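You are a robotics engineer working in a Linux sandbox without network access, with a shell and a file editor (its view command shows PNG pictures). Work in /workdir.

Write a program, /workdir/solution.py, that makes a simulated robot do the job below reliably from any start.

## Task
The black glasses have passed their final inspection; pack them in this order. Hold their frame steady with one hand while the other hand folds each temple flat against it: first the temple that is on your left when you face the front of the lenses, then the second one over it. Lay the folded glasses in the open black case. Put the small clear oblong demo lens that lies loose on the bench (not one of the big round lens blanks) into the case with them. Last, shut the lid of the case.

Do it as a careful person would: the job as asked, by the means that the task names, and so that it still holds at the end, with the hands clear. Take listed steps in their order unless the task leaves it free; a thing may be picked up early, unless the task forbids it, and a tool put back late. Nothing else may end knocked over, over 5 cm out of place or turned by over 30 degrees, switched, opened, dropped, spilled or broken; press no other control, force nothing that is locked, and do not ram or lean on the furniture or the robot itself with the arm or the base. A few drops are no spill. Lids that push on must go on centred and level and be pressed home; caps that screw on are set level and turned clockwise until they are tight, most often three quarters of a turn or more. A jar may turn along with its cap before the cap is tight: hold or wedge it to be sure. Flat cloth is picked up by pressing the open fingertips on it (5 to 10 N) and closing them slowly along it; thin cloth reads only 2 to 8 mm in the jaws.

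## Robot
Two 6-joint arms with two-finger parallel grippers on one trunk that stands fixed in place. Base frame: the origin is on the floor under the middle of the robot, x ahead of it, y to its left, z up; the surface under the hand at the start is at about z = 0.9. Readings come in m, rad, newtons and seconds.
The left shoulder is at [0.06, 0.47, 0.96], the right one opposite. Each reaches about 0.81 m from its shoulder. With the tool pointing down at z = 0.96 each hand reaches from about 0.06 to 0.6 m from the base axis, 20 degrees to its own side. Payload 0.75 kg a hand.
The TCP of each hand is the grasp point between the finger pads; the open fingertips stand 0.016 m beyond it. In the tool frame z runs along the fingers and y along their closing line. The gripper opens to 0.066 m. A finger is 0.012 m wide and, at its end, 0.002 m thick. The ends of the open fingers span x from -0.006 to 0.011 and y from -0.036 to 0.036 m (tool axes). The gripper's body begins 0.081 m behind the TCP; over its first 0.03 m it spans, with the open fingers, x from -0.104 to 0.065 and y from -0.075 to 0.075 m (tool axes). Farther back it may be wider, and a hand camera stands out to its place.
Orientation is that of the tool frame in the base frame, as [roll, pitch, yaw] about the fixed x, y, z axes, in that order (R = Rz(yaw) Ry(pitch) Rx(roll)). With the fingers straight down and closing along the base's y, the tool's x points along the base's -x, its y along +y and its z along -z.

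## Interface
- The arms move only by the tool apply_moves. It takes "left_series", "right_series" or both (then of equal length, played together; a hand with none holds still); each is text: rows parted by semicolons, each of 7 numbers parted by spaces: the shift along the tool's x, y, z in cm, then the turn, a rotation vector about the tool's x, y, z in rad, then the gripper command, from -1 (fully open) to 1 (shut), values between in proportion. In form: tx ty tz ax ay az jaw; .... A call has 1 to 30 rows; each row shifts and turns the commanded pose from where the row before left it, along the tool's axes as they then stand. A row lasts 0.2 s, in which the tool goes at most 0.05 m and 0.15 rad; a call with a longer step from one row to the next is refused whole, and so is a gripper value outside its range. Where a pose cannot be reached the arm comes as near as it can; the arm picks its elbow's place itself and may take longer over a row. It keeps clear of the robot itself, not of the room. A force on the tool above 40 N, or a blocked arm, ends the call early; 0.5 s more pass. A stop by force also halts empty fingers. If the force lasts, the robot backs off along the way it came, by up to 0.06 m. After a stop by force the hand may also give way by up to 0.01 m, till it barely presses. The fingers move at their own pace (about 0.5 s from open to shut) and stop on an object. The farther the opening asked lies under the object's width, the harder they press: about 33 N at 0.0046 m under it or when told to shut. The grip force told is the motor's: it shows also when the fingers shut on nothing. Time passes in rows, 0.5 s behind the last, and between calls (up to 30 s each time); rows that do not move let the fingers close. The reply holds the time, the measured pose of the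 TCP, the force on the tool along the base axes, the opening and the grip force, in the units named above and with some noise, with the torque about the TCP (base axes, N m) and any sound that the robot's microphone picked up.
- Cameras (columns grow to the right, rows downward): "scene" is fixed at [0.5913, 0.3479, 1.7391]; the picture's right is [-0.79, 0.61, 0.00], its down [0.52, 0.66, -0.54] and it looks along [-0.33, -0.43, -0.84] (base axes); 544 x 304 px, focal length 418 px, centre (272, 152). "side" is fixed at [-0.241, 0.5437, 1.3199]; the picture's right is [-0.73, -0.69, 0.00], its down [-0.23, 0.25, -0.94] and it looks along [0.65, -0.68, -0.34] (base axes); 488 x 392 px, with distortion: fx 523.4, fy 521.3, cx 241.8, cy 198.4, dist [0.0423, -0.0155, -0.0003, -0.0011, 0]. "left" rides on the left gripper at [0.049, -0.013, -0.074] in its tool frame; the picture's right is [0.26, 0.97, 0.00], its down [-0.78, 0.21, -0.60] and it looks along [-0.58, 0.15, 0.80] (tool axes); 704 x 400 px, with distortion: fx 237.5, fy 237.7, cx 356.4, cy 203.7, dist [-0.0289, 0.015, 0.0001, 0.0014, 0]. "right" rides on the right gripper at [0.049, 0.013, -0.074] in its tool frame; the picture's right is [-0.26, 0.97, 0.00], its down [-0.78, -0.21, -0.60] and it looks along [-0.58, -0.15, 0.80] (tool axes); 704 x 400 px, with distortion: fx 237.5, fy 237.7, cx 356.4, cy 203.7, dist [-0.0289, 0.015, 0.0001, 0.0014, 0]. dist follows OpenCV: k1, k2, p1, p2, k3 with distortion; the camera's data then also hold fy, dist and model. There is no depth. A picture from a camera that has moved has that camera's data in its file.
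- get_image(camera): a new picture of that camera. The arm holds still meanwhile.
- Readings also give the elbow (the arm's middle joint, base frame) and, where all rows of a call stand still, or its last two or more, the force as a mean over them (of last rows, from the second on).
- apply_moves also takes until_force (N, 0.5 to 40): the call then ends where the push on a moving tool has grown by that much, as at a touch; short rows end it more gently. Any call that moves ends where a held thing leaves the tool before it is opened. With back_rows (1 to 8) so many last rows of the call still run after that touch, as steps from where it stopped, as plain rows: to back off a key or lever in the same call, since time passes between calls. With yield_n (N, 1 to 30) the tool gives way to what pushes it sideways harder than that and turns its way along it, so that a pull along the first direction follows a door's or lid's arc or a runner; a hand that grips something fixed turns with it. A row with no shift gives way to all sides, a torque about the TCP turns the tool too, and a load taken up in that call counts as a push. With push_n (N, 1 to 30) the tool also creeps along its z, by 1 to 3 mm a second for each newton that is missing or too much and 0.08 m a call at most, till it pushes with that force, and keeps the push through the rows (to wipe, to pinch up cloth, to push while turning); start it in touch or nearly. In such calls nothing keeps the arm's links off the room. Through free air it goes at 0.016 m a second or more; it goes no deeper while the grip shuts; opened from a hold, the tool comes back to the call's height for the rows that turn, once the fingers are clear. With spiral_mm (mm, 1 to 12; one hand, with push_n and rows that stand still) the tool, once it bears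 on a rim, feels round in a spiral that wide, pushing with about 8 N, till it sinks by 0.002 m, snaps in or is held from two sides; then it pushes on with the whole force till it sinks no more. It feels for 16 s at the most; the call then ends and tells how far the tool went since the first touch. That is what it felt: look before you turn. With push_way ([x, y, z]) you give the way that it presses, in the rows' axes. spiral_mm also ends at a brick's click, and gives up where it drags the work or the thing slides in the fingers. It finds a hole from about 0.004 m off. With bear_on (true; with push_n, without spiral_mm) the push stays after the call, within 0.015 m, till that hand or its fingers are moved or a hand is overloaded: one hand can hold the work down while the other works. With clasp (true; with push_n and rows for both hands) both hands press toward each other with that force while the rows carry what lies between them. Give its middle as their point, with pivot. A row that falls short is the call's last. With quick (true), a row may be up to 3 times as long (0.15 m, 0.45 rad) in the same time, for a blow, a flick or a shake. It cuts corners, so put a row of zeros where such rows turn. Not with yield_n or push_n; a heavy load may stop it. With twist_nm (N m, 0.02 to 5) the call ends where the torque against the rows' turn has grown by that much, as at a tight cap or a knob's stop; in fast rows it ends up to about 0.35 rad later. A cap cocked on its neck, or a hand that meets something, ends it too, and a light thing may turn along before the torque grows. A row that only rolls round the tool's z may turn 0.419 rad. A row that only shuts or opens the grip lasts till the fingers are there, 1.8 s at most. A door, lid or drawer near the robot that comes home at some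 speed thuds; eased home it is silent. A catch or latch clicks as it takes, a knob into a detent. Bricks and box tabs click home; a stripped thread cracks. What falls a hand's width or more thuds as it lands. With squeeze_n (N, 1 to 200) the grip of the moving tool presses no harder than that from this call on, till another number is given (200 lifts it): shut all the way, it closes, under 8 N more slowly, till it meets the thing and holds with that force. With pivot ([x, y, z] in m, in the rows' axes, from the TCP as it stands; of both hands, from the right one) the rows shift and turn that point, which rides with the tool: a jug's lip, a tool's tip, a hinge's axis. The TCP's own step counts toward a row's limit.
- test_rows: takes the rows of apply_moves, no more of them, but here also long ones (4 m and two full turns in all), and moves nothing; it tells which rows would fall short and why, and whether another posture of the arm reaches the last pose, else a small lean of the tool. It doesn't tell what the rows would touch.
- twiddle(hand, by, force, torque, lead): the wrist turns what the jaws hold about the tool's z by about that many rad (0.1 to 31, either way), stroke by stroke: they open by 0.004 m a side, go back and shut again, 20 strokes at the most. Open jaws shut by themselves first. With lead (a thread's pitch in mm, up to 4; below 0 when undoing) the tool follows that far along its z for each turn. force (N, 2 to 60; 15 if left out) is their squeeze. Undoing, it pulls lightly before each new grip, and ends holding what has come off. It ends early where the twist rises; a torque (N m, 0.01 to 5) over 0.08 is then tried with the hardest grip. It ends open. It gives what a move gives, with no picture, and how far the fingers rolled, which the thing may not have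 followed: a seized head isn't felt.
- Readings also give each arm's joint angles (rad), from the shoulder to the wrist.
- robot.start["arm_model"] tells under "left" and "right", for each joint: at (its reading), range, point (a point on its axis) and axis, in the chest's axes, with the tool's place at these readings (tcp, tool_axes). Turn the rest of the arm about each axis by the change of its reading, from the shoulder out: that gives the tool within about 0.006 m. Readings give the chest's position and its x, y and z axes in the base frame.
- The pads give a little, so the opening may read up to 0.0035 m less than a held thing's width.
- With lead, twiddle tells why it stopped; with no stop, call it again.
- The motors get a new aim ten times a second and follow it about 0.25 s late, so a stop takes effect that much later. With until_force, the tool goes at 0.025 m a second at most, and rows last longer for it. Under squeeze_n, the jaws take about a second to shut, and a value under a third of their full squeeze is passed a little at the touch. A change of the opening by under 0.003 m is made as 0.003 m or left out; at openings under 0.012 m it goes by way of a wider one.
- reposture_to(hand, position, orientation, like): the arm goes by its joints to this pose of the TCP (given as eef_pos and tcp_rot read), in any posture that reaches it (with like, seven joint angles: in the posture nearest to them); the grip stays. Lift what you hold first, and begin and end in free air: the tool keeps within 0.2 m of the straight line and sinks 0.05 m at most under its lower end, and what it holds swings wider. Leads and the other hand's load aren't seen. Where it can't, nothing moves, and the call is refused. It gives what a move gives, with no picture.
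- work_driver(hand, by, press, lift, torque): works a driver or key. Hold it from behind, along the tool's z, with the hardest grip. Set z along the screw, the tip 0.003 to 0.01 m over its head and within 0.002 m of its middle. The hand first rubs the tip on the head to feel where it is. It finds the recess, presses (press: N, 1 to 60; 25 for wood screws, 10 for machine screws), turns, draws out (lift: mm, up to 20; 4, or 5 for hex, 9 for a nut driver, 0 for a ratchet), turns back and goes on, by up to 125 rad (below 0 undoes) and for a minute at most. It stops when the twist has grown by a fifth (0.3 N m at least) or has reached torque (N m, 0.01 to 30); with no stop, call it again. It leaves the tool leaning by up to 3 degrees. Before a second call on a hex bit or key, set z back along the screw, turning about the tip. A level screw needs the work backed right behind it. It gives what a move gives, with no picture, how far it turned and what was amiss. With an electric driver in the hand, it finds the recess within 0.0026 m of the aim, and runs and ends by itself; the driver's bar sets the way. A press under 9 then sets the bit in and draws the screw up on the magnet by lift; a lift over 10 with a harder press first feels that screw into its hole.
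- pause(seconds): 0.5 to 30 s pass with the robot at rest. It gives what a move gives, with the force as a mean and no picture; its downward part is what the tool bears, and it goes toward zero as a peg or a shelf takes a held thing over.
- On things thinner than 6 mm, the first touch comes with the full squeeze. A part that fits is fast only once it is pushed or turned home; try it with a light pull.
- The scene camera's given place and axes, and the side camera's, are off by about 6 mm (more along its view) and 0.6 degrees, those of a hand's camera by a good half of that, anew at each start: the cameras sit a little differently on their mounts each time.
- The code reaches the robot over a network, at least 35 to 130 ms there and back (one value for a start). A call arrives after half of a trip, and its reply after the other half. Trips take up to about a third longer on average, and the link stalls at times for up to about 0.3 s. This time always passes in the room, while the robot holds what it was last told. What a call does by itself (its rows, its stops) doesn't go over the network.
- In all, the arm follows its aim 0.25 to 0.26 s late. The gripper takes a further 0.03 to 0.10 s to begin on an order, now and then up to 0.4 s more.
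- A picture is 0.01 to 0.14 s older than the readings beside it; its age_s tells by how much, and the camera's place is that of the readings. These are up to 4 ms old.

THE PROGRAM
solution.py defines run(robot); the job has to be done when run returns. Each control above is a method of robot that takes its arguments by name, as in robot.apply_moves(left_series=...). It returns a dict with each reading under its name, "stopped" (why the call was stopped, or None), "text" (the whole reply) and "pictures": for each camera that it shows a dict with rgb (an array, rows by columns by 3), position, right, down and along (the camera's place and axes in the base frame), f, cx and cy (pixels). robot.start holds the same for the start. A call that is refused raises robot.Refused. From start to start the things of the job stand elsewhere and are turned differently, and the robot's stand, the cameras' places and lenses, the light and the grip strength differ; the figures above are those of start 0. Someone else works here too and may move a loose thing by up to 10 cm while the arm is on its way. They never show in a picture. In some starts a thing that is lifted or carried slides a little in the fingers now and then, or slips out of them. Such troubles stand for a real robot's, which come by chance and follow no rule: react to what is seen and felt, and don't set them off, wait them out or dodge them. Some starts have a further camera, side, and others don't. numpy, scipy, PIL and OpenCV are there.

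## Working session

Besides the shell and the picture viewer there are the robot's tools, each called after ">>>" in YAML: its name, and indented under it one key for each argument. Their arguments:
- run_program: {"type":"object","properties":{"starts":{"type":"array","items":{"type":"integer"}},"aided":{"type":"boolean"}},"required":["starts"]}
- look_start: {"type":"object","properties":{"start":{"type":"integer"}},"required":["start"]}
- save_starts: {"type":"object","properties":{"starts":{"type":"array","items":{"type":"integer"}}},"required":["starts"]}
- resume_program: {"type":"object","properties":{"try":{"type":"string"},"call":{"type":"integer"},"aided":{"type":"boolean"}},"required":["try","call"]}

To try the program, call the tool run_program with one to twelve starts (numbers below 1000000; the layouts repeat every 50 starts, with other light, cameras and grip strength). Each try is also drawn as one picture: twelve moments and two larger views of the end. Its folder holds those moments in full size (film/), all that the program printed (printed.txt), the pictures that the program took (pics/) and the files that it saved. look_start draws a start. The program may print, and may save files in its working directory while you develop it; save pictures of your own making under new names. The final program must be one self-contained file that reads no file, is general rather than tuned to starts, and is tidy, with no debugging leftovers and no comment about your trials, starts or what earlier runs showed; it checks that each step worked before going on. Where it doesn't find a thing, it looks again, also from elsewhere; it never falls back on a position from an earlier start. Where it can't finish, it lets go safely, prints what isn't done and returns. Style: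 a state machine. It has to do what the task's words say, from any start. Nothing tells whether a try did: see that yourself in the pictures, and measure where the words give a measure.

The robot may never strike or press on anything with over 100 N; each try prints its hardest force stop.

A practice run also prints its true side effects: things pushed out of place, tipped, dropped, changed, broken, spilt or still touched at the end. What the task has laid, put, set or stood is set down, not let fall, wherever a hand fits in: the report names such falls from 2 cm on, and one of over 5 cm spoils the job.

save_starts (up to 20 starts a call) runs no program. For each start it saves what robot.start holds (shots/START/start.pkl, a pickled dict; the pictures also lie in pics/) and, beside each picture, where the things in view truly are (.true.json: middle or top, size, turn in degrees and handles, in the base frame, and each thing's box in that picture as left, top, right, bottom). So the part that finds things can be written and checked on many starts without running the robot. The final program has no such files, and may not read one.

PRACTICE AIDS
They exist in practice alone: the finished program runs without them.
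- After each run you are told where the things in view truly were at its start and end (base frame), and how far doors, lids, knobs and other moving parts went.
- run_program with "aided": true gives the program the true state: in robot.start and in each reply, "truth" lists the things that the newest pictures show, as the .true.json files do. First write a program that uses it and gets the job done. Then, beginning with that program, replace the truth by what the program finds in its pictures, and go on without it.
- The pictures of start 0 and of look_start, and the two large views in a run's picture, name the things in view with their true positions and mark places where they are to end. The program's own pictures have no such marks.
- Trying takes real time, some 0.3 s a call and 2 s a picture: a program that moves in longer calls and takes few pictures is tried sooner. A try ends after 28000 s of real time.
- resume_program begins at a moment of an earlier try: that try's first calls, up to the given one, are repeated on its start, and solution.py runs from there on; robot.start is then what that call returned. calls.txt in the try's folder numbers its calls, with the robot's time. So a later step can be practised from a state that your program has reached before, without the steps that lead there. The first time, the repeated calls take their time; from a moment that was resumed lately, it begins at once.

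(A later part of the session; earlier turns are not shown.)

```bash
cd /workdir/dev/parts; cat p4_room* p5_things*
```

```text
# ---------------------------------------------------------------- the bench and what stands on it

BENCH = 0.9


def yellowness(view):
    rgb = cv2.GaussianBlur(view.rgb.astype(np.float32), (0, 0), 1.5) + 4
    return np.log(rgb[..., 0] / rgb[..., 2])


def floor_plan(xs, ys, z):
    """A grid of points at one height."""
    return np.stack(np.meshgrid(xs, ys, [z], indexing="ij"), -1)[:, :, 0]


class Room:
    """A height map: space is free where a camera has looked through it at the bare bench."""

    CELL, TALL = 0.01, 0.32
    XS, YS = np.arange(0.05, 0.85, CELL), np.arange(-0.7, 0.7, CELL)

    def __init__(self, views):
        self.plan = floor_plan(self.XS, self.YS, BENCH)
        work = self.plan[(np.abs(self.plan[..., 0] - 0.38) < 0.12) & (np.abs(self.plan[..., 1]) < 0.4)]
        self.shade = {}
        for arm in {view.arm for view in views}:
            seen = np.hstack([[sample(view.layer(cue), view.project(work)) for cue in (yellowness, green)]
                              for view in views if view.arm is arm])
            seen = seen[:, seen[1] > 0.6 * np.nanpercentile(seen[1], 80)]
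            self.shade[arm] = np.percentile(seen[0], 60), np.median(seen[1])
        self.margin = 0.012  # how far the hands stay from what is on the map
        self.carved = np.full(self.plan.shape[:2], self.TALL)
        self.carve(views)
        self.edge = self.XS[np.argmax((self.carved[:, np.abs(self.YS) < 0.25] == 0).mean(1) > 0.5)]
        self.leave_out([])

    def carve(self, views):
        for view, z in itertools.product(views, np.arange(0, self.TALL, self.CELL)):
            higher = self.carved > z
            points = self.plan[higher] + z * UP
            free = (sample(view.layer(self.bare), view.project(points)) > 0.99) & (view.depth(points) > 0.02)
            self.carved[higher] = np.where(free, z, self.carved[higher])

    def bare(self, view):
        """1 where the picture shows the bench itself."""
        yellow, light = self.shade[view.arm]
        like = (np.abs(yellowness(view) - yellow - 0.01) < 0.075) & (green(view) > 0.4 * light)
        return cv2.erode(like.astype(np.uint8), np.ones((5, 5), np.uint8))

    def bare_share(self, view, points):
        """The share of these points at which a view shows the bench instead."""
        shown = sample(view.layer(self.bare), view.project(points[view.sees(points)]))
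        return shown.sum() / (len(shown) + 1)

    def leave_out(self, things):
        """Take things whose shape is known off the map, and work out the distances to the rest."""
        for thing in things:
            off = cKDTree(thing.points()[:, :2]).query(self.plan[..., :2])[0]
            under = ndimage.binary_fill_holes(off < 0.01)
            self.carved[under | (off < 0.025) & (self.carved < 0.13)] = 0
        self.height = ndimage.grey_closing(ndimage.grey_opening(self.carved, 2), 3)
        self.height[self.XS < self.edge + 0.05] = 0
        solid = self.height[..., None] > np.arange(0.015, 0.45, self.CELL)
        self.distance = ndimage.distance_transform_edt(~solid, self.CELL)

    def clearance(self, balls):
        """How far each ball is from what stands on the bench, beyond the margin."""
        cells = (balls[:, :3] - [self.XS[0], self.YS[0], BENCH + 0.015]) / self.CELL
        return ndimage.map_coordinates(self.distance, cells.T, order=1, mode="nearest") - balls[:, 3] - self.margin

    def bears(self, points):
        """Whether there is empty bench under all these points."""
        i, j = np.round((points[:, :2] - [self.XS[0], self.YS[0]]) / self.CELL).astype(int).T
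        return points[:, 0].min() > self.edge + 0.025 and self.height[i, j].max() < 0.015


# ---------------------------------------------------------------- the things, and fitting them to pictures

class Thing:
    """A known shape with a pose and hinge angles. In the pictures, its cue is lower than around it."""

    def __init__(self, pose, angles=()):
        self.pose, self.angles = pose, np.array(angles, float)
        self.support, self.probes = 0.0, 0

    @property
    def merit(self):
        return (self.support - 0.2) * self.probes

    @property
    def seen(self):
        return self.support > self.CONVINCING and self.probes > 30

    @property
    def ready(self):
        """Whether it can go into the case as it is."""
        return True

    def points(self):
        return carry(self.pose, self.shape())

    def middle(self):
        return self.points().mean(0)

    def off(self, other):
        """How far this outline lies from another one."""
        return np.percentile(cKDTree(other.points()).query(self.points())[0], 90)

    def shapes(self, any_way=False):
        """The ways that it is likely to lie on the bench, or else all that it can."""
        return [self.lying(np.eye(3), BENCH)]

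    def perches(self):
        """The ways that it can lie once it has fallen into or onto the case."""
        return [self.lying(rx(tilt), BENCH + rise) for tilt, rise in itertools.product(self.TILTS, self.RISES)]

    def wires(self):
        """The points that show as lines."""
        return self.points()

    @classmethod
    def lines(cls, view):
        """How much each pixel looks like a line of this thing."""
        cue = cv2.GaussianBlur(cls.cue(view).astype(np.float32), (0, 0), 0.7)
        dip = cv2.morphologyEx(cue, cv2.MORPH_BLACKHAT, np.ones((cls.LINE, cls.LINE), np.uint8))
        return cls.strength(dip, cue + dip)

    @classmethod
    def strength(cls, step, around):
        """From 0 to 1: how clear an edge a step in the cue makes; less will do in the shade."""
        return np.minimum(step / np.minimum(cls.CONTRAST, 0.3 * np.abs(around) + 5), 1)

    def changed(self, by):
        """A copy that is shifted, turned about its middle and bent at its hinges."""
        pose = frame(turn(by[3:6]) @ self.pose[:3, :3], self.pose[:3, 3] + by[:3])
        return type(self)(pose, self.angles + by[6:])

    def placed(self, pose):
        return type(self)(pose, self.angles)

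    def bent(self, angles):
        return type(self)(self.pose, angles)

    def lying(self, axes, level):
        """A copy with these axes that rests on a surface, over the origin."""
        lowest = (self.shape() @ axes[2]).min() - self.SKIN
        return self.placed(frame(axes, [0, 0, level - lowest]))

    def wire_edges(self, view, pixels, strands, girth):
        """Both edges of thin parts: point numbers, outward normals, half widths in pixels."""
        index = np.concatenate(strands)
        along = unit(np.vstack([np.gradient(pixels[strand], axis=0) for strand in strands]))
        normal = along[:, ::-1] * [1, -1]
        across = normal @ view.pose[:3, :2].T @ self.pose[:3, :3]
        half = norm(across * girth, axis=1) * view.focal[0] / np.maximum(view.depth(self.points()[index]), 0.02)
        return np.tile(index, 2), np.vstack([normal, -normal]), np.tile(half, 2)

    def feel(self, view, shifts):
        """For the shape's edges in view: how well the picture shows an edge at each sideways shift."""
        points = self.points()
        pixels = view.project(points)
        index, normal, half = self.edges(view, pixels)
        seen = view.sees(points[index])
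        index, normal, half = index[seen], normal[seen], half[seen, None]

        def profile(offset):
            at = pixels[index, None] + normal[:, None] * (shifts + offset)[..., None]
            return sample(view.layer(self.cue), at)

        inner = np.where(half > 0, np.maximum(half - 1.3, 0), -1.3)
        around = profile(half + 1.3)
        step = np.maximum(np.nan_to_num(around - profile(inner)), 0)
        crest = (step / (ndimage.maximum_filter1d(step, 9, axis=1) + 1e-6)) ** 4
        return index, normal, self.strength(step, np.nan_to_num(around)) ** 2 * crest

    def settle(self, views, spread, tries):
        """The best of several fits, begun from poses scattered within the spread."""
        scatter = np.random.default_rng(0).normal(size=(tries, len(spread))) * np.sign(np.arange(tries))[:, None]
        return best(self.changed(by * spread).fit(views, spread, 10) for by in scatter)

    def weighed(self, views):
        """The best of this fit and of those that it could be mistaken for."""
        return self

    def judge(self, views):
        """Count the edges that are in view, and the share that the pictures bear out beyond chance."""
        edges = np.vstack([self.feel(view, np.arange(-8, 8.1, 0.5))[2] for view in views])
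        inside, on, outside = (edges[:, first:first + 7].max(1).sum() for first in (2, 13, 24))
        self.support, self.probes = (on - min(inside, outside)) / (len(edges) + 5), len(edges)
        return self

    def fit(self, views, spread, reach=14):
        """The thing moved, within a spread for each freedom, until its edges lie on those pictured."""
        spread = np.array(spread, float)
        by = np.zeros(len(spread))
        for span in (reach, max(reach / 2, 5), 4):
            shifts = np.arange(-span, span + 0.1, 0.5)
            now = self.changed(by)
            nudged = np.array([self.changed(by + nudge).points() for nudge in np.diag(spread * 0.01)])
            slopes, edges = [], []
            for view in views:
                index, normal, edge = now.feel(view, shifts)
                moved = view.project(nudged[:, index]) - view.project(now.points()[index])
                slopes.append((moved * normal).sum(2).T / 0.01)
                edges.append(edge)
            slopes, edges = np.vstack(slopes), np.vstack(edges)
            step = np.zeros(len(spread))
            for blur in np.geomspace(span / 2, span / 6, 14):
                pull = edges * np.exp(-0.5 * ((shifts - (slopes @ step)[:, None]) / blur) ** 2)
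                total = pull.sum(1) + 1e-9
                weighted = slopes.T * (total / (total + 0.6) / (1.5 + 0.5 * blur ** 2))
                step = np.linalg.solve(weighted @ slopes + np.eye(len(spread)),
                                       weighted @ (pull @ shifts / total) - by / spread)
            by = by + step * spread
        return self.changed(by).judge(views)


def mirrored(points):
    return points * [-1, 1, 1]


class Glasses(Thing):
    """x runs along the front, y toward the temples' ends, z away from the brow line."""

    NAME, CONTRAST, LINE, CONVINCING, SKIN = "glasses", 40, 17, 0.42, 0.002
    RESTING = [0.006, 0.006, 0.003, 0.02, 0.02, 0.08, 0.01, 0.01]
    PACKED = [0.005, 0.005, 0.003, 0.06, 0.06, 0.08, 0.003, 0.003]
    HELD = [0.0004, 0.001, 0.0004, 0.015, 0.005, 0.015, 0.02, 0.02]  # these two in the tool's axes
    SLID = [0.004, 0.001, 0.005, 0.015, 0.08, 0.015, 0.01, 0.01]
    TILTS, RISES = rad([0, 30, -30, 60, -60, 90, -90, 180]), (0.004, 0.02)
    AS_FOUND, FOLDED = [0, 0], rad([89, 85])  # the second temple comes to rest on the first
    RIM = curve([[9.7, -10.6], [12.2, 1.4], [15.8, 12.4], [25.4, 17.0], [39.4, 16.7], [55.5, 15.5],
                 [62.7, 6.9], [65.4, -5.8], [64.0, -14.2], [49.6, -16.5], [35.2, -15.9], [18.5, -15.6]], 32, True)
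    RIM = np.column_stack([RIM[:, 0], 1.642 * RIM[:, 0] ** 2 + 0.0135 * RIM[:, 1] - 0.0066, RIM[:, 1]])
    BRIDGE = np.array([[x, -0.0065, -0.0122] for x in (-0.004, 0, 0.004)])
    TEMPLE = curve([[70.0, 5.9, -12.4], [71.4, 30.4, -12.9], [72.4, 54.5, -13.5], [72.3, 81.1, -14.2],
                    [70.0, 103.5, -13.8], [68.0, 115.3, -9.9], [65.3, 130.1, -2.4], [62.7, 143.1, 5.2]], 24)
    HINGE = np.array([0.067, 0.0055, -0.013])
    STRANDS = np.split(np.arange(115), [32, 64, 67, 91])
    LINKS = np.concatenate([strand[:-1] for strand in STRANDS])
    GIRTH = np.array([[2.45, 2.4, 2.45]] * 64 + [[5.5, 2.4, 5.5]] * 3
                     + 2 * [[2.4, 2.4, height] for height in (5.2, 4.0, 3.5) for _ in range(8)]) / 1000

    @staticmethod
    def cue(view):
        return 2.0 * view.rgb[..., 1] - view.rgb[..., 0]

    @property
    def ready(self):
        return self.folded(0) and self.folded(1)

    def folded(self, temple):
        return self.angles[temple] > self.FOLDED[temple] - rad(5)

    def swung(self, temple, angle):
        return self.bent(np.where(np.arange(2) == temple, angle, self.angles))

    def darkness(self, view):
        """For each point: how clearly its wire stands out from both sides; NaN where that is not in view."""
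        points = self.points()
        pixels = view.project(points)
        index, normal, half = self.edges(view, pixels)

        def mean(offsets):
            return sample(view.layer(self.cue), pixels[index, None] + normal[:, None] * offsets[..., None]).mean(1)

        inside, beside = mean(half[:, None] * np.linspace(-0.6, 0.6, 5)), mean(1.3 * half[:, None] + [2, 3, 4])
        sides = np.where(view.sees(points[index]), self.strength(np.maximum(beside - inside, 0), beside), np.nan)
        least = np.full(len(points), np.nan)
        np.fmin.at(least, index, sides)
        return least

    def temple_shown(self, view, temple):
        """The angle of a temple that a view bears out best; 0 where it does not show the temple."""
        shifts, strand = np.arange(-4, 4.1, 0.5), self.STRANDS[3 + temple]

        def gain(angle):
            swung = self.swung(temple, angle)
            index, _, edges = swung.feel(view, shifts)
            sharp = (edges * np.exp(-0.5 * (shifts / 2.5) ** 2)).max(1)[np.isin(index, strand)]
            return (sharp - 0.3).sum() / 2 + np.nansum(swung.darkness(view)[strand] - 0.3)

        angle = max(np.arange(0, self.FOLDED[temple] + 0.005, rad(0.5)), key=gain)
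        return angle if gain(angle) > 2.5 else 0.0

    def shape(self):
        first, second = (carry(about(rz(angle), self.HINGE), self.TEMPLE) for angle in self.angles)
        return np.vstack([mirrored(self.RIM), self.RIM, self.BRIDGE, mirrored(first), second])

    def edges(self, view, pixels):
        """The edges of the wires, where they do not run into one another."""
        index, normal, half = self.wire_edges(view, pixels, self.STRANDS, self.GIRTH)
        beside = pixels[index] + normal * (half[:, None] + 2)
        first, run = pixels[self.LINKS], pixels[self.LINKS + 1] - pixels[self.LINKS]
        along = np.clip(((beside[:, None] - first) * run).sum(2) / ((run ** 2).sum(1) + 1e-9), 0, 1)
        free = (norm(beside[:, None] - first - along[..., None] * run, axis=2) > half[self.LINKS] + 0.5).all(1)
        return index[free], normal[free], half[free]


class Lens(Thing):
    """The demo lens; only its pale edge shows. x runs along it."""

    NAME, CONTRAST, LINE, CONVINCING, SKIN = "demo lens", 12, 7, 0.37, 0.0025
    RESTING = [0.005, 0.005, 0.002, 0.015, 0.015, 0.15]
    PACKED = [0.006, 0.006, 0.005, 0.3, 0.3, 0.2]
    HELD = [0.0002, 0.0002, 0.0002, 0.01, 0.01, 0.01]
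    SLID = [0.006, 0.002, 0.003, 0.1, 0.3, 0.2]
    TILTS, RISES = rad([0, 25]), (0.004, 0.014, 0.024, 0.034)
    AS_FOUND = []
    HALF = [[25.3, 0, 0], [24.3, 9.1, 0], [13.6, 15.3, 0], [0, 15.7, 0], [-13.6, 15.3, 0], [-24.3, 9.1, 0]]
    EDGE = curve(HALF + [[-x, -y, z] for x, y, z in HALF], 40, True)

    @staticmethod
    def cue(view):
        return view.rgb[..., 0] - 2.0 * view.rgb[..., 2]

    def shape(self):
        return self.EDGE

    def edges(self, view, pixels):
        return self.wire_edges(view, pixels, [np.arange(len(self.EDGE))], 0.0007)


class Case(Thing):
    """Two shells. x runs along them, y toward the hinge; the origin is halfway up the lower one."""

    NAME, CONTRAST, LINE, CONVINCING, SKIN = "case", 30, 17, 0.4, 0.0
    RESTING = [0.006, 0.006, 0.003, 0.015, 0.015, 0.08, 0.04]
    HALF = [[24.4, -34.5], [45.7, -35.7], [64.4, -32.4], [79.5, -23.5], [85, -11.1], [85.5, 1], [83.7, 12.9],
            [75, 24], [59.4, 30.9], [40.4, 33.8]]
    RIM = curve([[0, -32.6]] + HALF + [[0, 34.6]] + [[-x, y] for x, y in HALF[::-1]], 56, True)
    FLAP = (RIM[:, 1] > 0) & (np.abs(RIM[:, 0]) < 0.042)  # the lining covers the rim at the hinge
    HINGE = np.array([0, 0.038, 0.015])
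    FLOOR, OPEN = -0.012, rad(138)
    AS_FOUND = [OPEN]
    PUSHED = [0.01, 0.01, 0.0005, 0.005, 0.005, 0.12, 0.06]
    # Rings of each shell: height from the rim, and the share of the rim's length and width.
    BASE = [(0, 1, 1), (-0.005, 1.01, 1.03), (-0.016, 1.005, 0.99), (-0.026, 0.945, 0.9), (-0.03, 0.85, 0.6)]
    LID = [(0, 1, 1.01), (0.0065, 1, 1.01), (0.014, 0.96, 0.94), (0.017, 0.82, 0.66), (0.0185, 0.5, 0.3)]
    cue = staticmethod(green)

    def shell(self, rings):
        return np.vstack([np.column_stack([self.RIM * [x, y], np.full(len(self.RIM), self.HINGE[2] + z)])
                          for z, x, y in rings])

    def shape(self):
        return np.vstack([self.shell(self.BASE), carry(about(rx(-self.angles[0]), self.HINGE), self.shell(self.LID))])

    def shapes(self, any_way=False):
        tipped = self.bent([self.OPEN]).lying(rx(self.OPEN - np.pi), BENCH)
        angles = np.linspace(0, self.OPEN, 7) if any_way else self.angles
        return [self.bent([angle]).lying(np.eye(3), BENCH) for angle in angles] + [tipped]

    def weighed(self, views):
        """The lower shell looks alike from both ends, and by itself it looks like a shut case."""
        ways = [Case(self.pose @ frame(rz(spin)), [angle]).judge(views)
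                for spin, angle in itertools.product((0, np.pi), np.linspace(0, self.OPEN, 47))]
        ways.sort(key=lambda way: -way.merit)
        return best([self] + [way.fit(views, self.RESTING, 8) for way in ways[:5]])

    @property
    def tipped(self):
        return self.pose[2, 2] < np.cos(rad(15))

    def standing(self, angle, shift=0.0):
        """The case rolled onto its bottom and shifted along its y, with the lid at an angle."""
        heel = np.array([0, 0.028, self.FLOOR])
        stood = self.bent([0.0]).lying(rz(heading(self.pose)), self.points()[:, 2].min()).pose
        by = carry(self.pose, heel) - carry(stood, heel - [0, shift, 0])
        return Case(shifted(stood, by * [1, 1, 0]), [angle])

    def lid_frames(self, goal, count):
        """The frames of the lid on its way to where it is on another case."""
        return [between(self.pose, goal.pose, share) @ about(rx(-angle), self.HINGE) for share, angle in
                zip(np.linspace(0, 1, count), np.linspace(self.angles[0], goal.angles[0], count))]

    def holds(self, thing):
        """Whether a thing lies within the lower shell, low enough for the lid to shut."""
        inside = carry(inverse(self.pose), thing.points())
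        rim = self.RIM.astype(np.float32)
        out = max(-cv2.pointPolygonTest(rim, (x, y), True) for x, y, _ in inside)
        return out < 0.004 and inside[:, 2].max() < self.HINGE[2] + 0.017

    def wires(self):
        return self.points().reshape(2, -1, 3)[:, :len(self.RIM)].reshape(-1, 3)

    def edges(self, view, pixels):
        """The outline of the two shells, and the inner edge of each rim that the camera looks into."""
        points = self.points()
        shells = np.split(np.arange(len(points)), 2)
        rims = [shell[:len(self.RIM)] for shell in shells]
        shells = [shell[view.depth(points[shell]) > 0.02] for shell in shells]
        found = [(np.zeros(0, int), np.zeros((0, 2)), np.zeros(0))]
        if min(map(len, shells)) < 60:
            return found[0]
        hulls = [shell[cv2.convexHull(pixels[shell].astype(np.float32), returnPoints=False)[:, 0]] for shell in shells]
        for own, other, rim, shell in zip(hulls, hulls[::-1], rims, shells):
            def outward(loop):
                normal = unit(np.roll(pixels[loop], -1, 0) - np.roll(pixels[loop], 1, 0))[:, ::-1] * [1, -1]
                return normal * np.sign((normal * (pixels[loop] - pixels[loop].mean(0))).sum())

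            def beyond(loop):
                cover = pixels[other].astype(np.float32)
                return np.array([-cv2.pointPolygonTest(cover, tuple(p), True) for p in pixels[loop]])

            shown = beyond(own) > 0
            found.append((own[shown], outward(own)[shown], np.zeros(shown.sum())))
            middle = points[rim].mean(0)
            if unit(middle - points[shell].mean(0)) @ unit(view.pose[:3, 3] - middle) > 0.35:
                half = 0.0012 * view.focal[0] / np.maximum(view.depth(points[rim]), 0.02)
                shown = (beyond(rim) > 2) & ~self.FLAP
                found.append((rim[shown], -outward(rim)[shown], half[shown]))
        return [np.concatenate(column) for column in zip(*found)]


def best(things):
    return max(things, key=lambda thing: thing.merit)


def search(shapes, views, middle, reach, count=5, spread=None):
    """The best fit of these shapes, which stand over the origin, within reach of a place."""
    cell, rung = 0.003, 0.004
    xs, ys = (np.arange(at - far, at + far, cell) for at, far in zip(middle, np.broadcast_to(reach, 2)))
    rim = int(0.17 / cell)
    slices, peaks = {}, []

    def evidence(height):
        if height not in slices:
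            plan = floor_plan(xs[0] + cell * np.arange(-rim, len(xs) + rim),
                              ys[0] + cell * np.arange(-rim, len(ys) + rim), height * rung)
            seen = np.array([np.where(view.depth(plan) > 0.02,
                                      sample(view.layer(shapes[0].lines), view.project(plan)), np.nan)
                             for view in views])
            mean = (np.nansum(seen, 0) / (np.isfinite(seen).sum(0) + 1)).astype(np.float32)
            slices[height] = cv2.GaussianBlur(mean, (0, 0), 0.7) - cv2.GaussianBlur(mean, (0, 0), 3)
        return slices[height]

    yaws = np.arange(72) * np.pi / 36
    for shape in shapes:
        score = np.zeros((len(yaws), len(xs), len(ys)), np.float32)
        for layer, yaw in zip(score, yaws):
            cells = np.round(shape.wires() @ rz(yaw).T / [cell, cell, rung]).astype(int) + [rim, rim, 0]
            for i, j, height in cells:
                layer += evidence(height)[i:i + len(xs), j:j + len(ys)]
        tops = np.argwhere(score == ndimage.maximum_filter(score, 7, mode=("wrap", "nearest", "nearest")))
        for k, i, j in tops[np.argsort(-score[tuple(tops.T)])[:count]]:
            peaks.append(shape.placed(frame(rz(yaws[k]), [xs[i], ys[j], 0]) @ shape.pose))

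    def rank(fit):
        thing, height = fit
        resting = np.exp(-((thing.pose[2, 3] - height) / 0.018) ** 2)
        return (thing.support * resting - thing.CONVINCING) * np.sqrt(thing.probes) if thing.probes > 30 else -np.inf

    fits = [(thing.fit(views, spread or thing.RESTING, 8), thing.pose[2, 3]) for thing in peaks]
    return max(fits, key=rank)[0].weighed(views)
```

```bash
cd /workdir/dev/parts; cat p6_planner*
```

```text
# ---------------------------------------------------------------- where the hands go

AMPLE = 0.012  # slack beyond which one way is as good as another
SAG = 0.01     # a hand may hang this far below its path
LEFT_TEMPLE, RIGHT_TEMPLE = 0, 1
FOLDED = Glasses.FOLDED
Grip = collections.namedtuple("Grip", "pose opening squeeze press widths")
Errand = collections.namedtuple("Errand", "arm grip spot")  # with a spot, the thing is only to be moved there


def at_tips(axes, point):
    """The tool's pose that has these axes and puts the fingertips at a point."""
    return frame(axes, point - axes @ TIPS)


def frame_grips(any_way=False):
    """Pinches on one lens of the glasses; unless any way will do, the camera has the temples in view."""
    for lean, side, flip in itertools.product(rad([0, 12, -12, 24, -24, 34, -34]), (-1, 1), (-1, 1)):
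        if any_way or flip == side:
            axes = rz(side * rad(5)) @ ry(lean) @ rz(np.pi * (flip < 0)) @ DOWN
            tips = [side * 0.035, -0.0012, 0.012] + 0.01 * axes[:, 2]
            yield Grip(at_tips(axes, tips), 0.034, 200, 0.0, (0.0035, 0.0105))


def lens_grips(any_way=False):
    """Grips on the lens's edge, with the fingertips on the bench; along it, unless any way will do."""
    for lean, quarter in itertools.product(rad([0, 10, -10, 20, -20, 30, -30]), range(4)):
        # A leaning finger meets the thin lens with its lower corner only, so that is what is aimed.
        tips = [-np.clip(0.024 * lean, -0.0085, 0.0085), 0, 0.0067 * np.sin(abs(lean)) - 0.0022]
        pose = frame(rz(quarter * np.pi / 2)) @ at_tips(ry(lean) @ DOWN, tips)
        if quarter % 2:
            yield Grip(pose, WIDEST, 14, 0.0035, (0.0475, 0.0545))
        elif any_way:
            yield Grip(pose, 0.052, 14, 0.0035, (0.0275, 0.0345))


def grips_on(thing, any_way=False):
    return (frame_grips if type(thing) is Glasses else lens_grips)(any_way)


def temple_push(temple, angle, slant):
    """In the glasses' frame: shut fingertips against the outer side of a temple at this angle."""
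    side = 1 if temple == RIGHT_TEMPLE else -1
    tips = Glasses.HINGE * [side, 1, 1] + rz(side * angle) @ [side * 0.008, 0.085, 0]
    return at_tips(rz(-side * slant[0]) @ rx(-slant[1]) @ rz(np.pi / 2) @ DOWN, tips)


def lid_grips():
    """In the lid's frame: pinches on the wall at its free edge, with one finger slanting down to its floor."""
    for slant, cant, roll in itertools.product(
            rad([45, 24, 14, 90]), rad([0, 15, -15, 27, -27, 36, -36]), (0, np.pi)):
        across, along = rx(slant) @ UP, rx(slant) @ [0, 1, 0]
        width = np.array([0, -0.001, 0.014]) @ across
        depth = 0.012 / np.sin(slant) - 0.005 * abs(cant)
        tips = [0, -0.03, Case.HINGE[2]] + depth * along + width / 2 * across
        pose = at_tips(rx(np.pi / 2 + slant) @ ry(cant) @ rz(roll) @ DOWN, tips)
        yield Grip(pose, 0.034, 15, 0.0, (0.0015, 0.019))


def lid_push(case, angle, axes):
    """Shut fingertips on the lid's back at this angle; as it turns, they slide a little toward its hinge."""
    out, back = (np.interp(angle, rad([0, 35, 70]), mm) / 1000 for mm in ([51, 53, 60], [19, 22, 26]))
    return case.pose @ at_tips(axes, Case.HINGE + rx(-angle) @ [0, -out, back])


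class Space:
    """What an arm has to keep clear of. Fingers and load may touch the bench and the work, if there is any."""

    def __init__(self, arm, room, width, other, things, work=(), load=None):
        self.arm, self.room, self.width, self.other, self.at_work = arm, room, width, other, len(work) > 0
        far = [np.full((1, 3), 9.0)]
        self.aside = cKDTree(np.vstack(far + [thing.points() + rise * UP for thing in things for rise in (0, SAG)]))
        self.all = cKDTree(np.vstack([self.aside.data] + [thing.points() for thing in work]))
        self.load = np.zeros((0, 3)) if load is None else load.points()[::3]

    def slack(self, joints):
        """By how much the arm at these joint angles could be off without harm."""
        reach = 0.15 * leeway(joints)
        if reach < 0:
            return reach
        balls = self.arm.balls(joints, self.width)
        load = np.column_stack([carry(self.arm.forward(joints), self.load), np.full(len(self.load), 0.003)])
        ends, rest = np.vstack([load, balls[:FINGERS]]), balls[FINGERS:]
        wary = rest if self.at_work else np.vstack([ends, rest])
        return min(reach,
                   (wary[:, 2] - wary[:, 3]).min() - BENCH,
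                   self.room.clearance(wary).min(),
                   self.room.clearance(ends).min() + 0.032,
                   gap(wary, self.other) - 0.015,
                   gap(ends, self.other[FINGERS:]) - 0.01,
                   (self.all.query(rest[:, :3])[0] - rest[:, 3]).min() - 0.004,
                   (self.aside.query(ends[:, :3])[0] - ends[:, 3]).min())

    def finger_room(self, pose):
        """How far the fingers are from all things, the work included."""
        fingers = self.arm.balls(self.arm.solve(pose), self.width)[:FINGERS]
        return (self.all.query(fingers[:, :3])[0] - fingers[:, 3]).min()

    def least(self, path, bound=-0.01):
        """The least slack along a path of joint angles; it gives up once that is under a bound."""
        least = AMPLE
        for joints in path:
            least = min(least, self.slack(joints))
            if least <= bound:
                break
        return least

    def along(self, poses, bound=-0.01):
        """The least slack on straight lines through poses."""
        way = poses[:1] + [pose for a, b in zip(poses, poses[1:]) for pose in straight(a, b, 0.04, 0.3)]
        path = self.arm.trace(way)
        reach = 0.15 * min(map(leeway, path))
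        return reach if reach <= bound else self.least(path, bound)

    def detours(self, start, goal):
        """Places to go by: none at first, then higher and higher ones, then any."""
        yield []
        for rise in (0.025, 0.05, 0.08, 0.12):
            over = [self.arm.solve(self.arm.in_reach(shifted(self.arm.forward(end), rise * UP)))
                    for end in (start, goal)]
            yield from (over[:1], over[1:], over)
        chance = np.random.default_rng(0)
        for scale in np.linspace(0.1, 0.6, 150):
            aside = scale * chance.normal([0, -0.7, 0.3, 0, 0, 0], [0.7, 0.5, 0.7, 0.7, 0.7, 1])
            yield [start + (goal - start) * t + aside for t in np.sort(chance.uniform(size=2))]

    def route(self, goal):
        """A clear path of joint angles from where the arm is."""
        start = self.arm.joints
        enough = min(AMPLE, self.slack(start), self.slack(goal)) - 0.002

        def options():
            for vias in self.detours(start, goal):
                yield [joints for a, b in zip([start] + vias, vias + [goal]) for joints in self.arm.swing(a, b)]

        return choose(options(), self.least, f"way for the {self.arm.side} arm", enough, min(enough, 0) - 0.006)


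def rate(options, slack, enough=AMPLE, least=0.0):
    """The first option with enough slack, or else the one with the most over the least; and its slack."""
    found = None, -1.0
    for option in options:
        value = slack(option, least)
        if value >= enough:
            return option, AMPLE
        if value > least:
            found, least = (option, value), value
    return found


def choose(options, slack, what, enough=AMPLE, least=0.0):
    found = rate(options, slack, enough, least)[0]
    if found is None:
        raise Blocked(f"there is no clear {what}")
    return found


class Planner:
    """Knows where the things are, and works out grips and poses that keep clear of everything else."""

    def __init__(self, body, room):
        self.body, self.room = body, room
        self.things = {}   # by kind: what lies on the bench or in the case
        self.held = {}     # by arm: what it holds, in the tool's frame
        self.grips = {}    # by arm: its latest grip
        self.packed = {}   # by kind: what lies in the case, in the case's frame
        self.missing = {}  # by kind: how a thing lay before it went from its place
        self.attempts = collections.Counter()  # by arm and pose: what has been tried in vain

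    def note(self, thing):
        """Take a new measurement; what lies in the case goes with it."""
        self.things[type(thing)] = thing
        if type(thing) is Case:
            self.things.update({kind: inside.placed(thing.pose @ inside.pose) for kind, inside in self.packed.items()})

    def note_packed(self, thing):
        self.note(thing)
        self.packed[type(thing)] = thing.placed(inverse(self.things[Case].pose) @ thing.pose)

    def handicap(self, arm, pose, more=0):
        """The slack that counts against a grip or a berth for the attempts made with it."""
        key = arm, pose.round(3).tobytes()
        self.attempts[key] += more
        return 0.005 * self.attempts[key]

    def space(self, arm, width, work=(), load=None, without=(), other=None):
        """The arm's space, with some things taken as work and some kinds left out."""
        partner = self.body.other(arm)
        things = list(self.things.values())
        if Case in self.missing:
            things.append(self.missing[Case])
        if other is None:
            other = partner.balls(partner.joints, partner.width)
            if partner in self.held:
                things.append(self.in_hand(partner))
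        left_out = {type(thing) for thing in [*work, load]} | set(without)
        return Space(arm, self.room, width, other, [thing for thing in things if type(thing) not in left_out],
                     work, load)

    def in_hand(self, arm):
        return self.held[arm].placed(arm.pose @ self.held[arm].pose)

    def home(self, arm):
        return arm.solve(frame(DOWN, [0.24, np.sign(arm.shoulder[1]) * 0.36, BENCH + 0.19]))

    def aside(self, arm):
        """The other arm's balls as it waits for this one to do its work."""
        partner = self.body.other(arm)
        return partner.balls(self.home(partner), WIDEST)

    @staticmethod
    def way_in(arm, pose, drop=None):
        """Two stops before a pose, and the pose. The last stretch is a drop, or else along the fingers."""
        low = arm.in_reach(backed(pose, 0.03) if drop is None else shifted(pose, drop * UP))
        return [arm.in_reach(backed(low, 0.05)), low, pose]

    def viewpoints(self, arm, points, count):
        """Joint angles from which the hand's camera has these points in clear view, from different sides."""
        space = self.space(arm, WIDEST, load=self.held.get(arm))
        target, options = points.mean(0), []
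        lowest = BENCH + (0.145 if Case in self.missing else 0.11)
        for bearing, tilt, roll, distance in itertools.product(
                rad(np.arange(0, 360, 45)), rad([12, 35]), rad(np.arange(0, 360, 45)), (0.2, 0.26)):
            axes = rz(bearing) @ ry(tilt) @ rz(roll) @ DOWN
            camera = target - distance * axes @ unit(np.array([-0.24, 0, 1]))
            pose = frame(axes, camera - axes @ arm.mount[:3, 3])
            joints = arm.solve(pose)
            if pose[2, 3] > lowest and leeway(joints) > 0.1 and camera[2] - target[2] > 0.7 * distance:
                _, down, ahead = carry(inverse(pose @ arm.mount), points).T
                hidden = np.mean(np.abs(down / ahead + 0.5) > 0.33)  # out of the strip above the fingers
                beyond_edge = arm in self.held and pose[0, 3] < self.room.edge + 0.04
                options.append((joints, camera, hidden + beyond_edge))
        last, cameras = arm.joints, []
        for _ in range(count):
            options.sort(key=lambda option: np.abs(option[0] - last).sum() + 6 * option[2])
            for joints, camera, _ in options:
                if all(norm(camera - used) > 0.08 for used in cameras) and space.slack(joints) > AMPLE:
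                    last = joints
                    cameras.append(camera)
                    yield joints
                    break

    # ---- taking things up and passing them on

    def grip_slack(self, arm, thing, grip, bound):
        way = self.way_in(arm, thing.pose @ grip.pose)
        if min(leeway(arm.solve(pose)) for pose in way) < 0:
            return -1.0
        space = self.space(arm, grip.opening, [thing], other=self.aside(arm))
        return space.along(way, bound) - self.handicap(arm, grip.pose)

    def packing_grips(self, arm, thing):
        """The grips in which a hand could have a thing folded and then stow it, each with its slack."""
        rated = []
        for grip in grips_on(thing):
            load = thing.placed(inverse(grip.pose))
            slack = self.stowage(arm, load)[1]
            if slack > 0 and not thing.ready:
                slack = min(slack, self.station(arm, load)[1])
            if slack > 0:
                rated.append((Errand(arm, grip, None), slack))
        return rated

    def fetch(self, thing, rated, least=0.0):
        """The best of these rated errands for a thing as it lies, and its slack."""
        def slack(option, bound):
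            errand, most = option
            return most if most <= bound else min(most, self.grip_slack(errand.arm, thing, errand.grip, bound))

        option, value = rate(rated, slack, AMPLE * 2 / 3, least)
        return (option[0], min(option[1], value)) if option else (None, value)

    def spots(self, thing):
        """Free places for a thing between the arms."""
        others = cKDTree(np.vstack([[[9.0, 9.0]]] + [other.points()[:, :2] for other in self.things.values()
                                                     if type(other) is not type(thing)]))
        shape = thing.lying(np.eye(3), BENCH)
        for x, y, yaw in itertools.product(self.room.edge + np.arange(0.04, 0.24, 0.02),
                                           np.arange(-0.2, 0.21, 0.02), rad(np.arange(0, 360, 20))):
            spot = shape.placed(frame(rz(yaw), [x, y, 0]) @ shape.pose)
            points = spot.points()[::2]
            if self.room.bears(points) and others.query(points[:, :2])[0].min() > 0.025:
                yield spot

    def relay(self, thing, takes, thens):
        """The errand, from the first rated ones, that leaves a thing where one of the second ones fits it."""
        def bother(spot):
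            stretch = max(norm(spot.pose[:3, 3] - arm.shoulder) for arm in self.body.arms)
            inside = min(spot.points()[:, 0].min() - self.room.edge, 0.05)
            return stretch - inside + 0.01 * apart(spot.pose, thing.pose)[1]

        takes = [take for take in takes if take[1] > 0]
        most = min(max((slack for _, slack in rated), default=0.0) for rated in (takes, thens))
        found, least = None, 0.0
        for spot in sorted(self.spots(thing), key=bother) if most > 0 else ():
            then = self.fetch(spot, thens, least)[1]
            if then > least:
                errand, slack = self.fetch(spot, takes, least)
                if errand:
                    found, least = errand._replace(spot=spot), min(slack, then)
                if least >= most - 0.002:
                    break
        return found, least - 0.002

    def errands(self, thing):
        """Rated ways to take a thing: to pack it at once, to move it first, or to fold it and then move it."""
        def takes(any_way):
            return [(Errand(arm, grip, None), self.grip_slack(arm, thing, grip, 0.0))
                    for arm in self.body.arms[::-1] for grip in grips_on(thing, any_way)]

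        thens = []
        for arm in self.body.arms:
            thens.append(self.packing_grips(arm, thing))
            yield self.fetch(thing, thens[-1])
        for then in thens:
            yield self.relay(thing, takes(any_way=True), then)
        if not thing.ready:
            folded = thing.bent(FOLDED)
            holds = [(errand, min(slack, self.station(errand.arm, thing.placed(inverse(errand.grip.pose)))[1]))
                     for errand, slack in takes(any_way=False) if slack > 0]
            for arm in self.body.arms:
                yield self.relay(folded, holds, self.packing_grips(arm, folded))

    def errand(self, thing):
        return choose(self.errands(thing), lambda rated, _: rated[1], f"way to take the {thing.NAME}", AMPLE / 2)[0]

    def free_spot(self, arm, wanted=None):
        """Where an arm can set its load down: at the wanted spot, or else near it."""
        load = self.held[arm]
        near = (wanted or self.in_hand(arm)).middle()

        def spots():
            yield from [load.placed(wanted.pose)] if wanted else []
            yield from sorted(self.spots(load), key=lambda spot: norm(spot.middle() - near))

        def slack(spot, bound):
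            space = self.space(arm, self.grips[arm].opening, [spot], other=self.aside(arm))
            way = self.way_in(arm, spot.pose @ inverse(load.pose))
            return space.along(way, bound) - self.handicap(arm, spot.pose)

        return choose(spots(), slack, f"spot for the {load.NAME}", 0.0, -0.005)

    # ---- folding

    def slant(self, holder, joints, load, temple, least=0.0):
        """How the free hand is best slanted to fold a temple of what the other holds, and its slack."""
        pose = holder.forward(joints) @ load.pose
        done = Glasses(pose, FOLDED * [1, temple == RIGHT_TEMPLE])
        space = self.space(self.body.other(holder), 0.0, [done], other=holder.balls(joints, 0.007))

        def slack(slant, bound):
            poses = [pose @ temple_push(temple, angle, slant) for angle in rad([-15, 15, 45, 70, 95])]
            return space.along([backed(poses[0], 0.05), *poses, shifted(poses[-1], 0.04 * pose[:3, 1])], bound)

        return rate(itertools.product(rad([22, 32, 12]), rad([82, 70])), slack, AMPLE / 3, least)

    def station(self, holder, load):
        """The pose at which an arm best holds the glasses up for the other one, and the slack."""
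        spaces = [self.space(holder, 0.007, load=load.bent(FOLDED * share), other=self.aside(holder))
                  for share in (0, 0.5, 1)]
        side = np.sign(holder.shoulder[1])

        def slack(pose, bound):
            joints = holder.solve(pose @ inverse(load.pose))
            least = min(space.slack(joints) for space in spaces)
            for temple in (LEFT_TEMPLE, RIGHT_TEMPLE):
                if least > bound:
                    least = min(least, self.slant(holder, joints, load, temple, bound)[1])
            return least - self.handicap(holder, pose)

        poses = (frame(rz(np.pi / 2 + side * yaw) @ rx(rad(38)), [self.room.edge + x, side * y, BENCH + z])
                 for z, x, y, yaw in itertools.product((0.05, 0.07, 0.1, 0.13), (0.09, 0.06), (0.02, -0.02, 0.06),
                                                       rad([65, 50, 80, 35])))
        return rate(poses, slack, AMPLE * 2 / 3)

    # ---- packing

    def berths(self, load):
        """Where a thing may lie in the case, in the case's frame, and the drop that leads there."""
        if type(load) is Glasses:
            for tilt, side in itertools.product(rad([0, 8, -8, 15, -15]), (1, -1)):
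                stood = load.bent(FOLDED).lying(rz(np.pi * (side < 0)) @ rx(tilt), Case.FLOOR)
                yield shifted(stood.pose, [0, -0.011 * side, 0]), 0.04
            return
        under = carry(inverse(self.things[Case].pose), self.things[Glasses].points())
        under = under[np.abs(under[:, 0]) < 0.04]
        tops = {y: under[np.abs(under[:, 1] - y) < 0.02, 2].max(initial=Case.FLOOR)
                for y in (0.0, 0.006, -0.006, 0.012, -0.012)}
        y = min(tops, key=lambda y: round(tops[y] / 0.01))
        for tilt, side in itertools.product(rad([0, 10, -10, 20, -20]), (1, -1)):
            yield frame(rz(np.pi * (side < 0)) @ rx(tilt), [0, y, tops[y] + 0.011]), 0.035

    def stowage(self, arm, load, least=0.0):
        """The best berth for what an arm holds, with its drop, and the slack."""
        case = self.things[Case]
        glasses = type(load) is Glasses
        space = self.space(arm, 0.018 if glasses else WIDEST, [case] if glasses else [case, self.things[Glasses]],
                           load.bent(FOLDED) if glasses else load, without=self.packed, other=self.aside(arm))

        def slack(berth, bound):
            way = self.way_in(arm, case.pose @ berth[0] @ inverse(load.pose), berth[1])
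            beside = space.finger_room(way[-1]) + (0.006 if glasses else -0.002)
            return beside if beside <= bound else min(beside, space.along(way, bound)) - self.handicap(arm, berth[0])

        return rate(self.berths(load), slack, AMPLE * 2 / 3, least)

    # ---- the lid

    def lid_turn(self, goals):
        """A grip on the lid and the first goal that it reaches: an angle, and a shift of the case."""
        arm, case = self.body.left, self.things[Case]
        space = self.space(arm, 0.034, [case], without=self.packed, other=self.aside(arm))
        for least, goal in itertools.product((0.004, 0.0), goals):
            frames = case.lid_frames(case.standing(*goal), 5)

            def slack(grip, bound):
                poses = [lid @ grip.pose for lid in frames]
                way = self.way_in(arm, poses[0]) + poses[1:] + [arm.in_reach(backed(poses[-1], 0.045))]
                return space.along(way, bound) - self.handicap(arm, grip.pose)

            grip = rate(lid_grips(), slack, least=least)[0]
            if grip is not None:
                return grip, goal
        return None

    def lid_sweep(self, axes):
        """The poses that push the lid over: down behind it, and then along its arc."""
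        case = self.things[Case]
        start = max(case.angles[0], rad(10))
        poses = [lid_push(case, angle, axes) for angle in np.linspace(start, rad(3), 10)]
        behind = shifted(poses[0], case.pose[:3, :3] @ rx(-start) @ [0, 0, 0.016])
        return self.way_in(self.body.left, behind, 0.04) + poses

    def rim_sweep(self, axes):
        """The poses that right a tipped case: down behind its raised front rim, and then along the rim's arc."""
        case = self.things[Case]
        stood = case.standing(Case.OPEN).pose
        rim = [carry(between(case.pose, stood, share), [0, -0.022, Case.HINGE[2]]) for share in np.linspace(0, 1, 8)]
        poses = [at_tips(stood[:3, :3] @ axes, point - 0.012 * UP) for point in rim]
        return self.way_in(self.body.left, shifted(poses[0], 0.012 * stood[:3, 1]), 0.035) + poses

    def push_axes(self, sweep):
        """The tool's axes, in the case's frame, for a sweep with the shut fingers."""
        arm = self.body.left
        space = self.space(arm, 0.0, [self.things[Case]], without=self.packed, other=self.aside(arm))
        options = (rx(lean) @ ry(cant) @ rz(roll) @ DOWN for lean, cant, roll in itertools.product(
            rad([0, -12, 10, 20, -22, 30]), rad([0, 20, -20, 35, -35]), rad([0, 180, 90, 270])))
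        return choose(options, lambda axes, bound: space.along(sweep(axes), bound), "way to push on the case")
```

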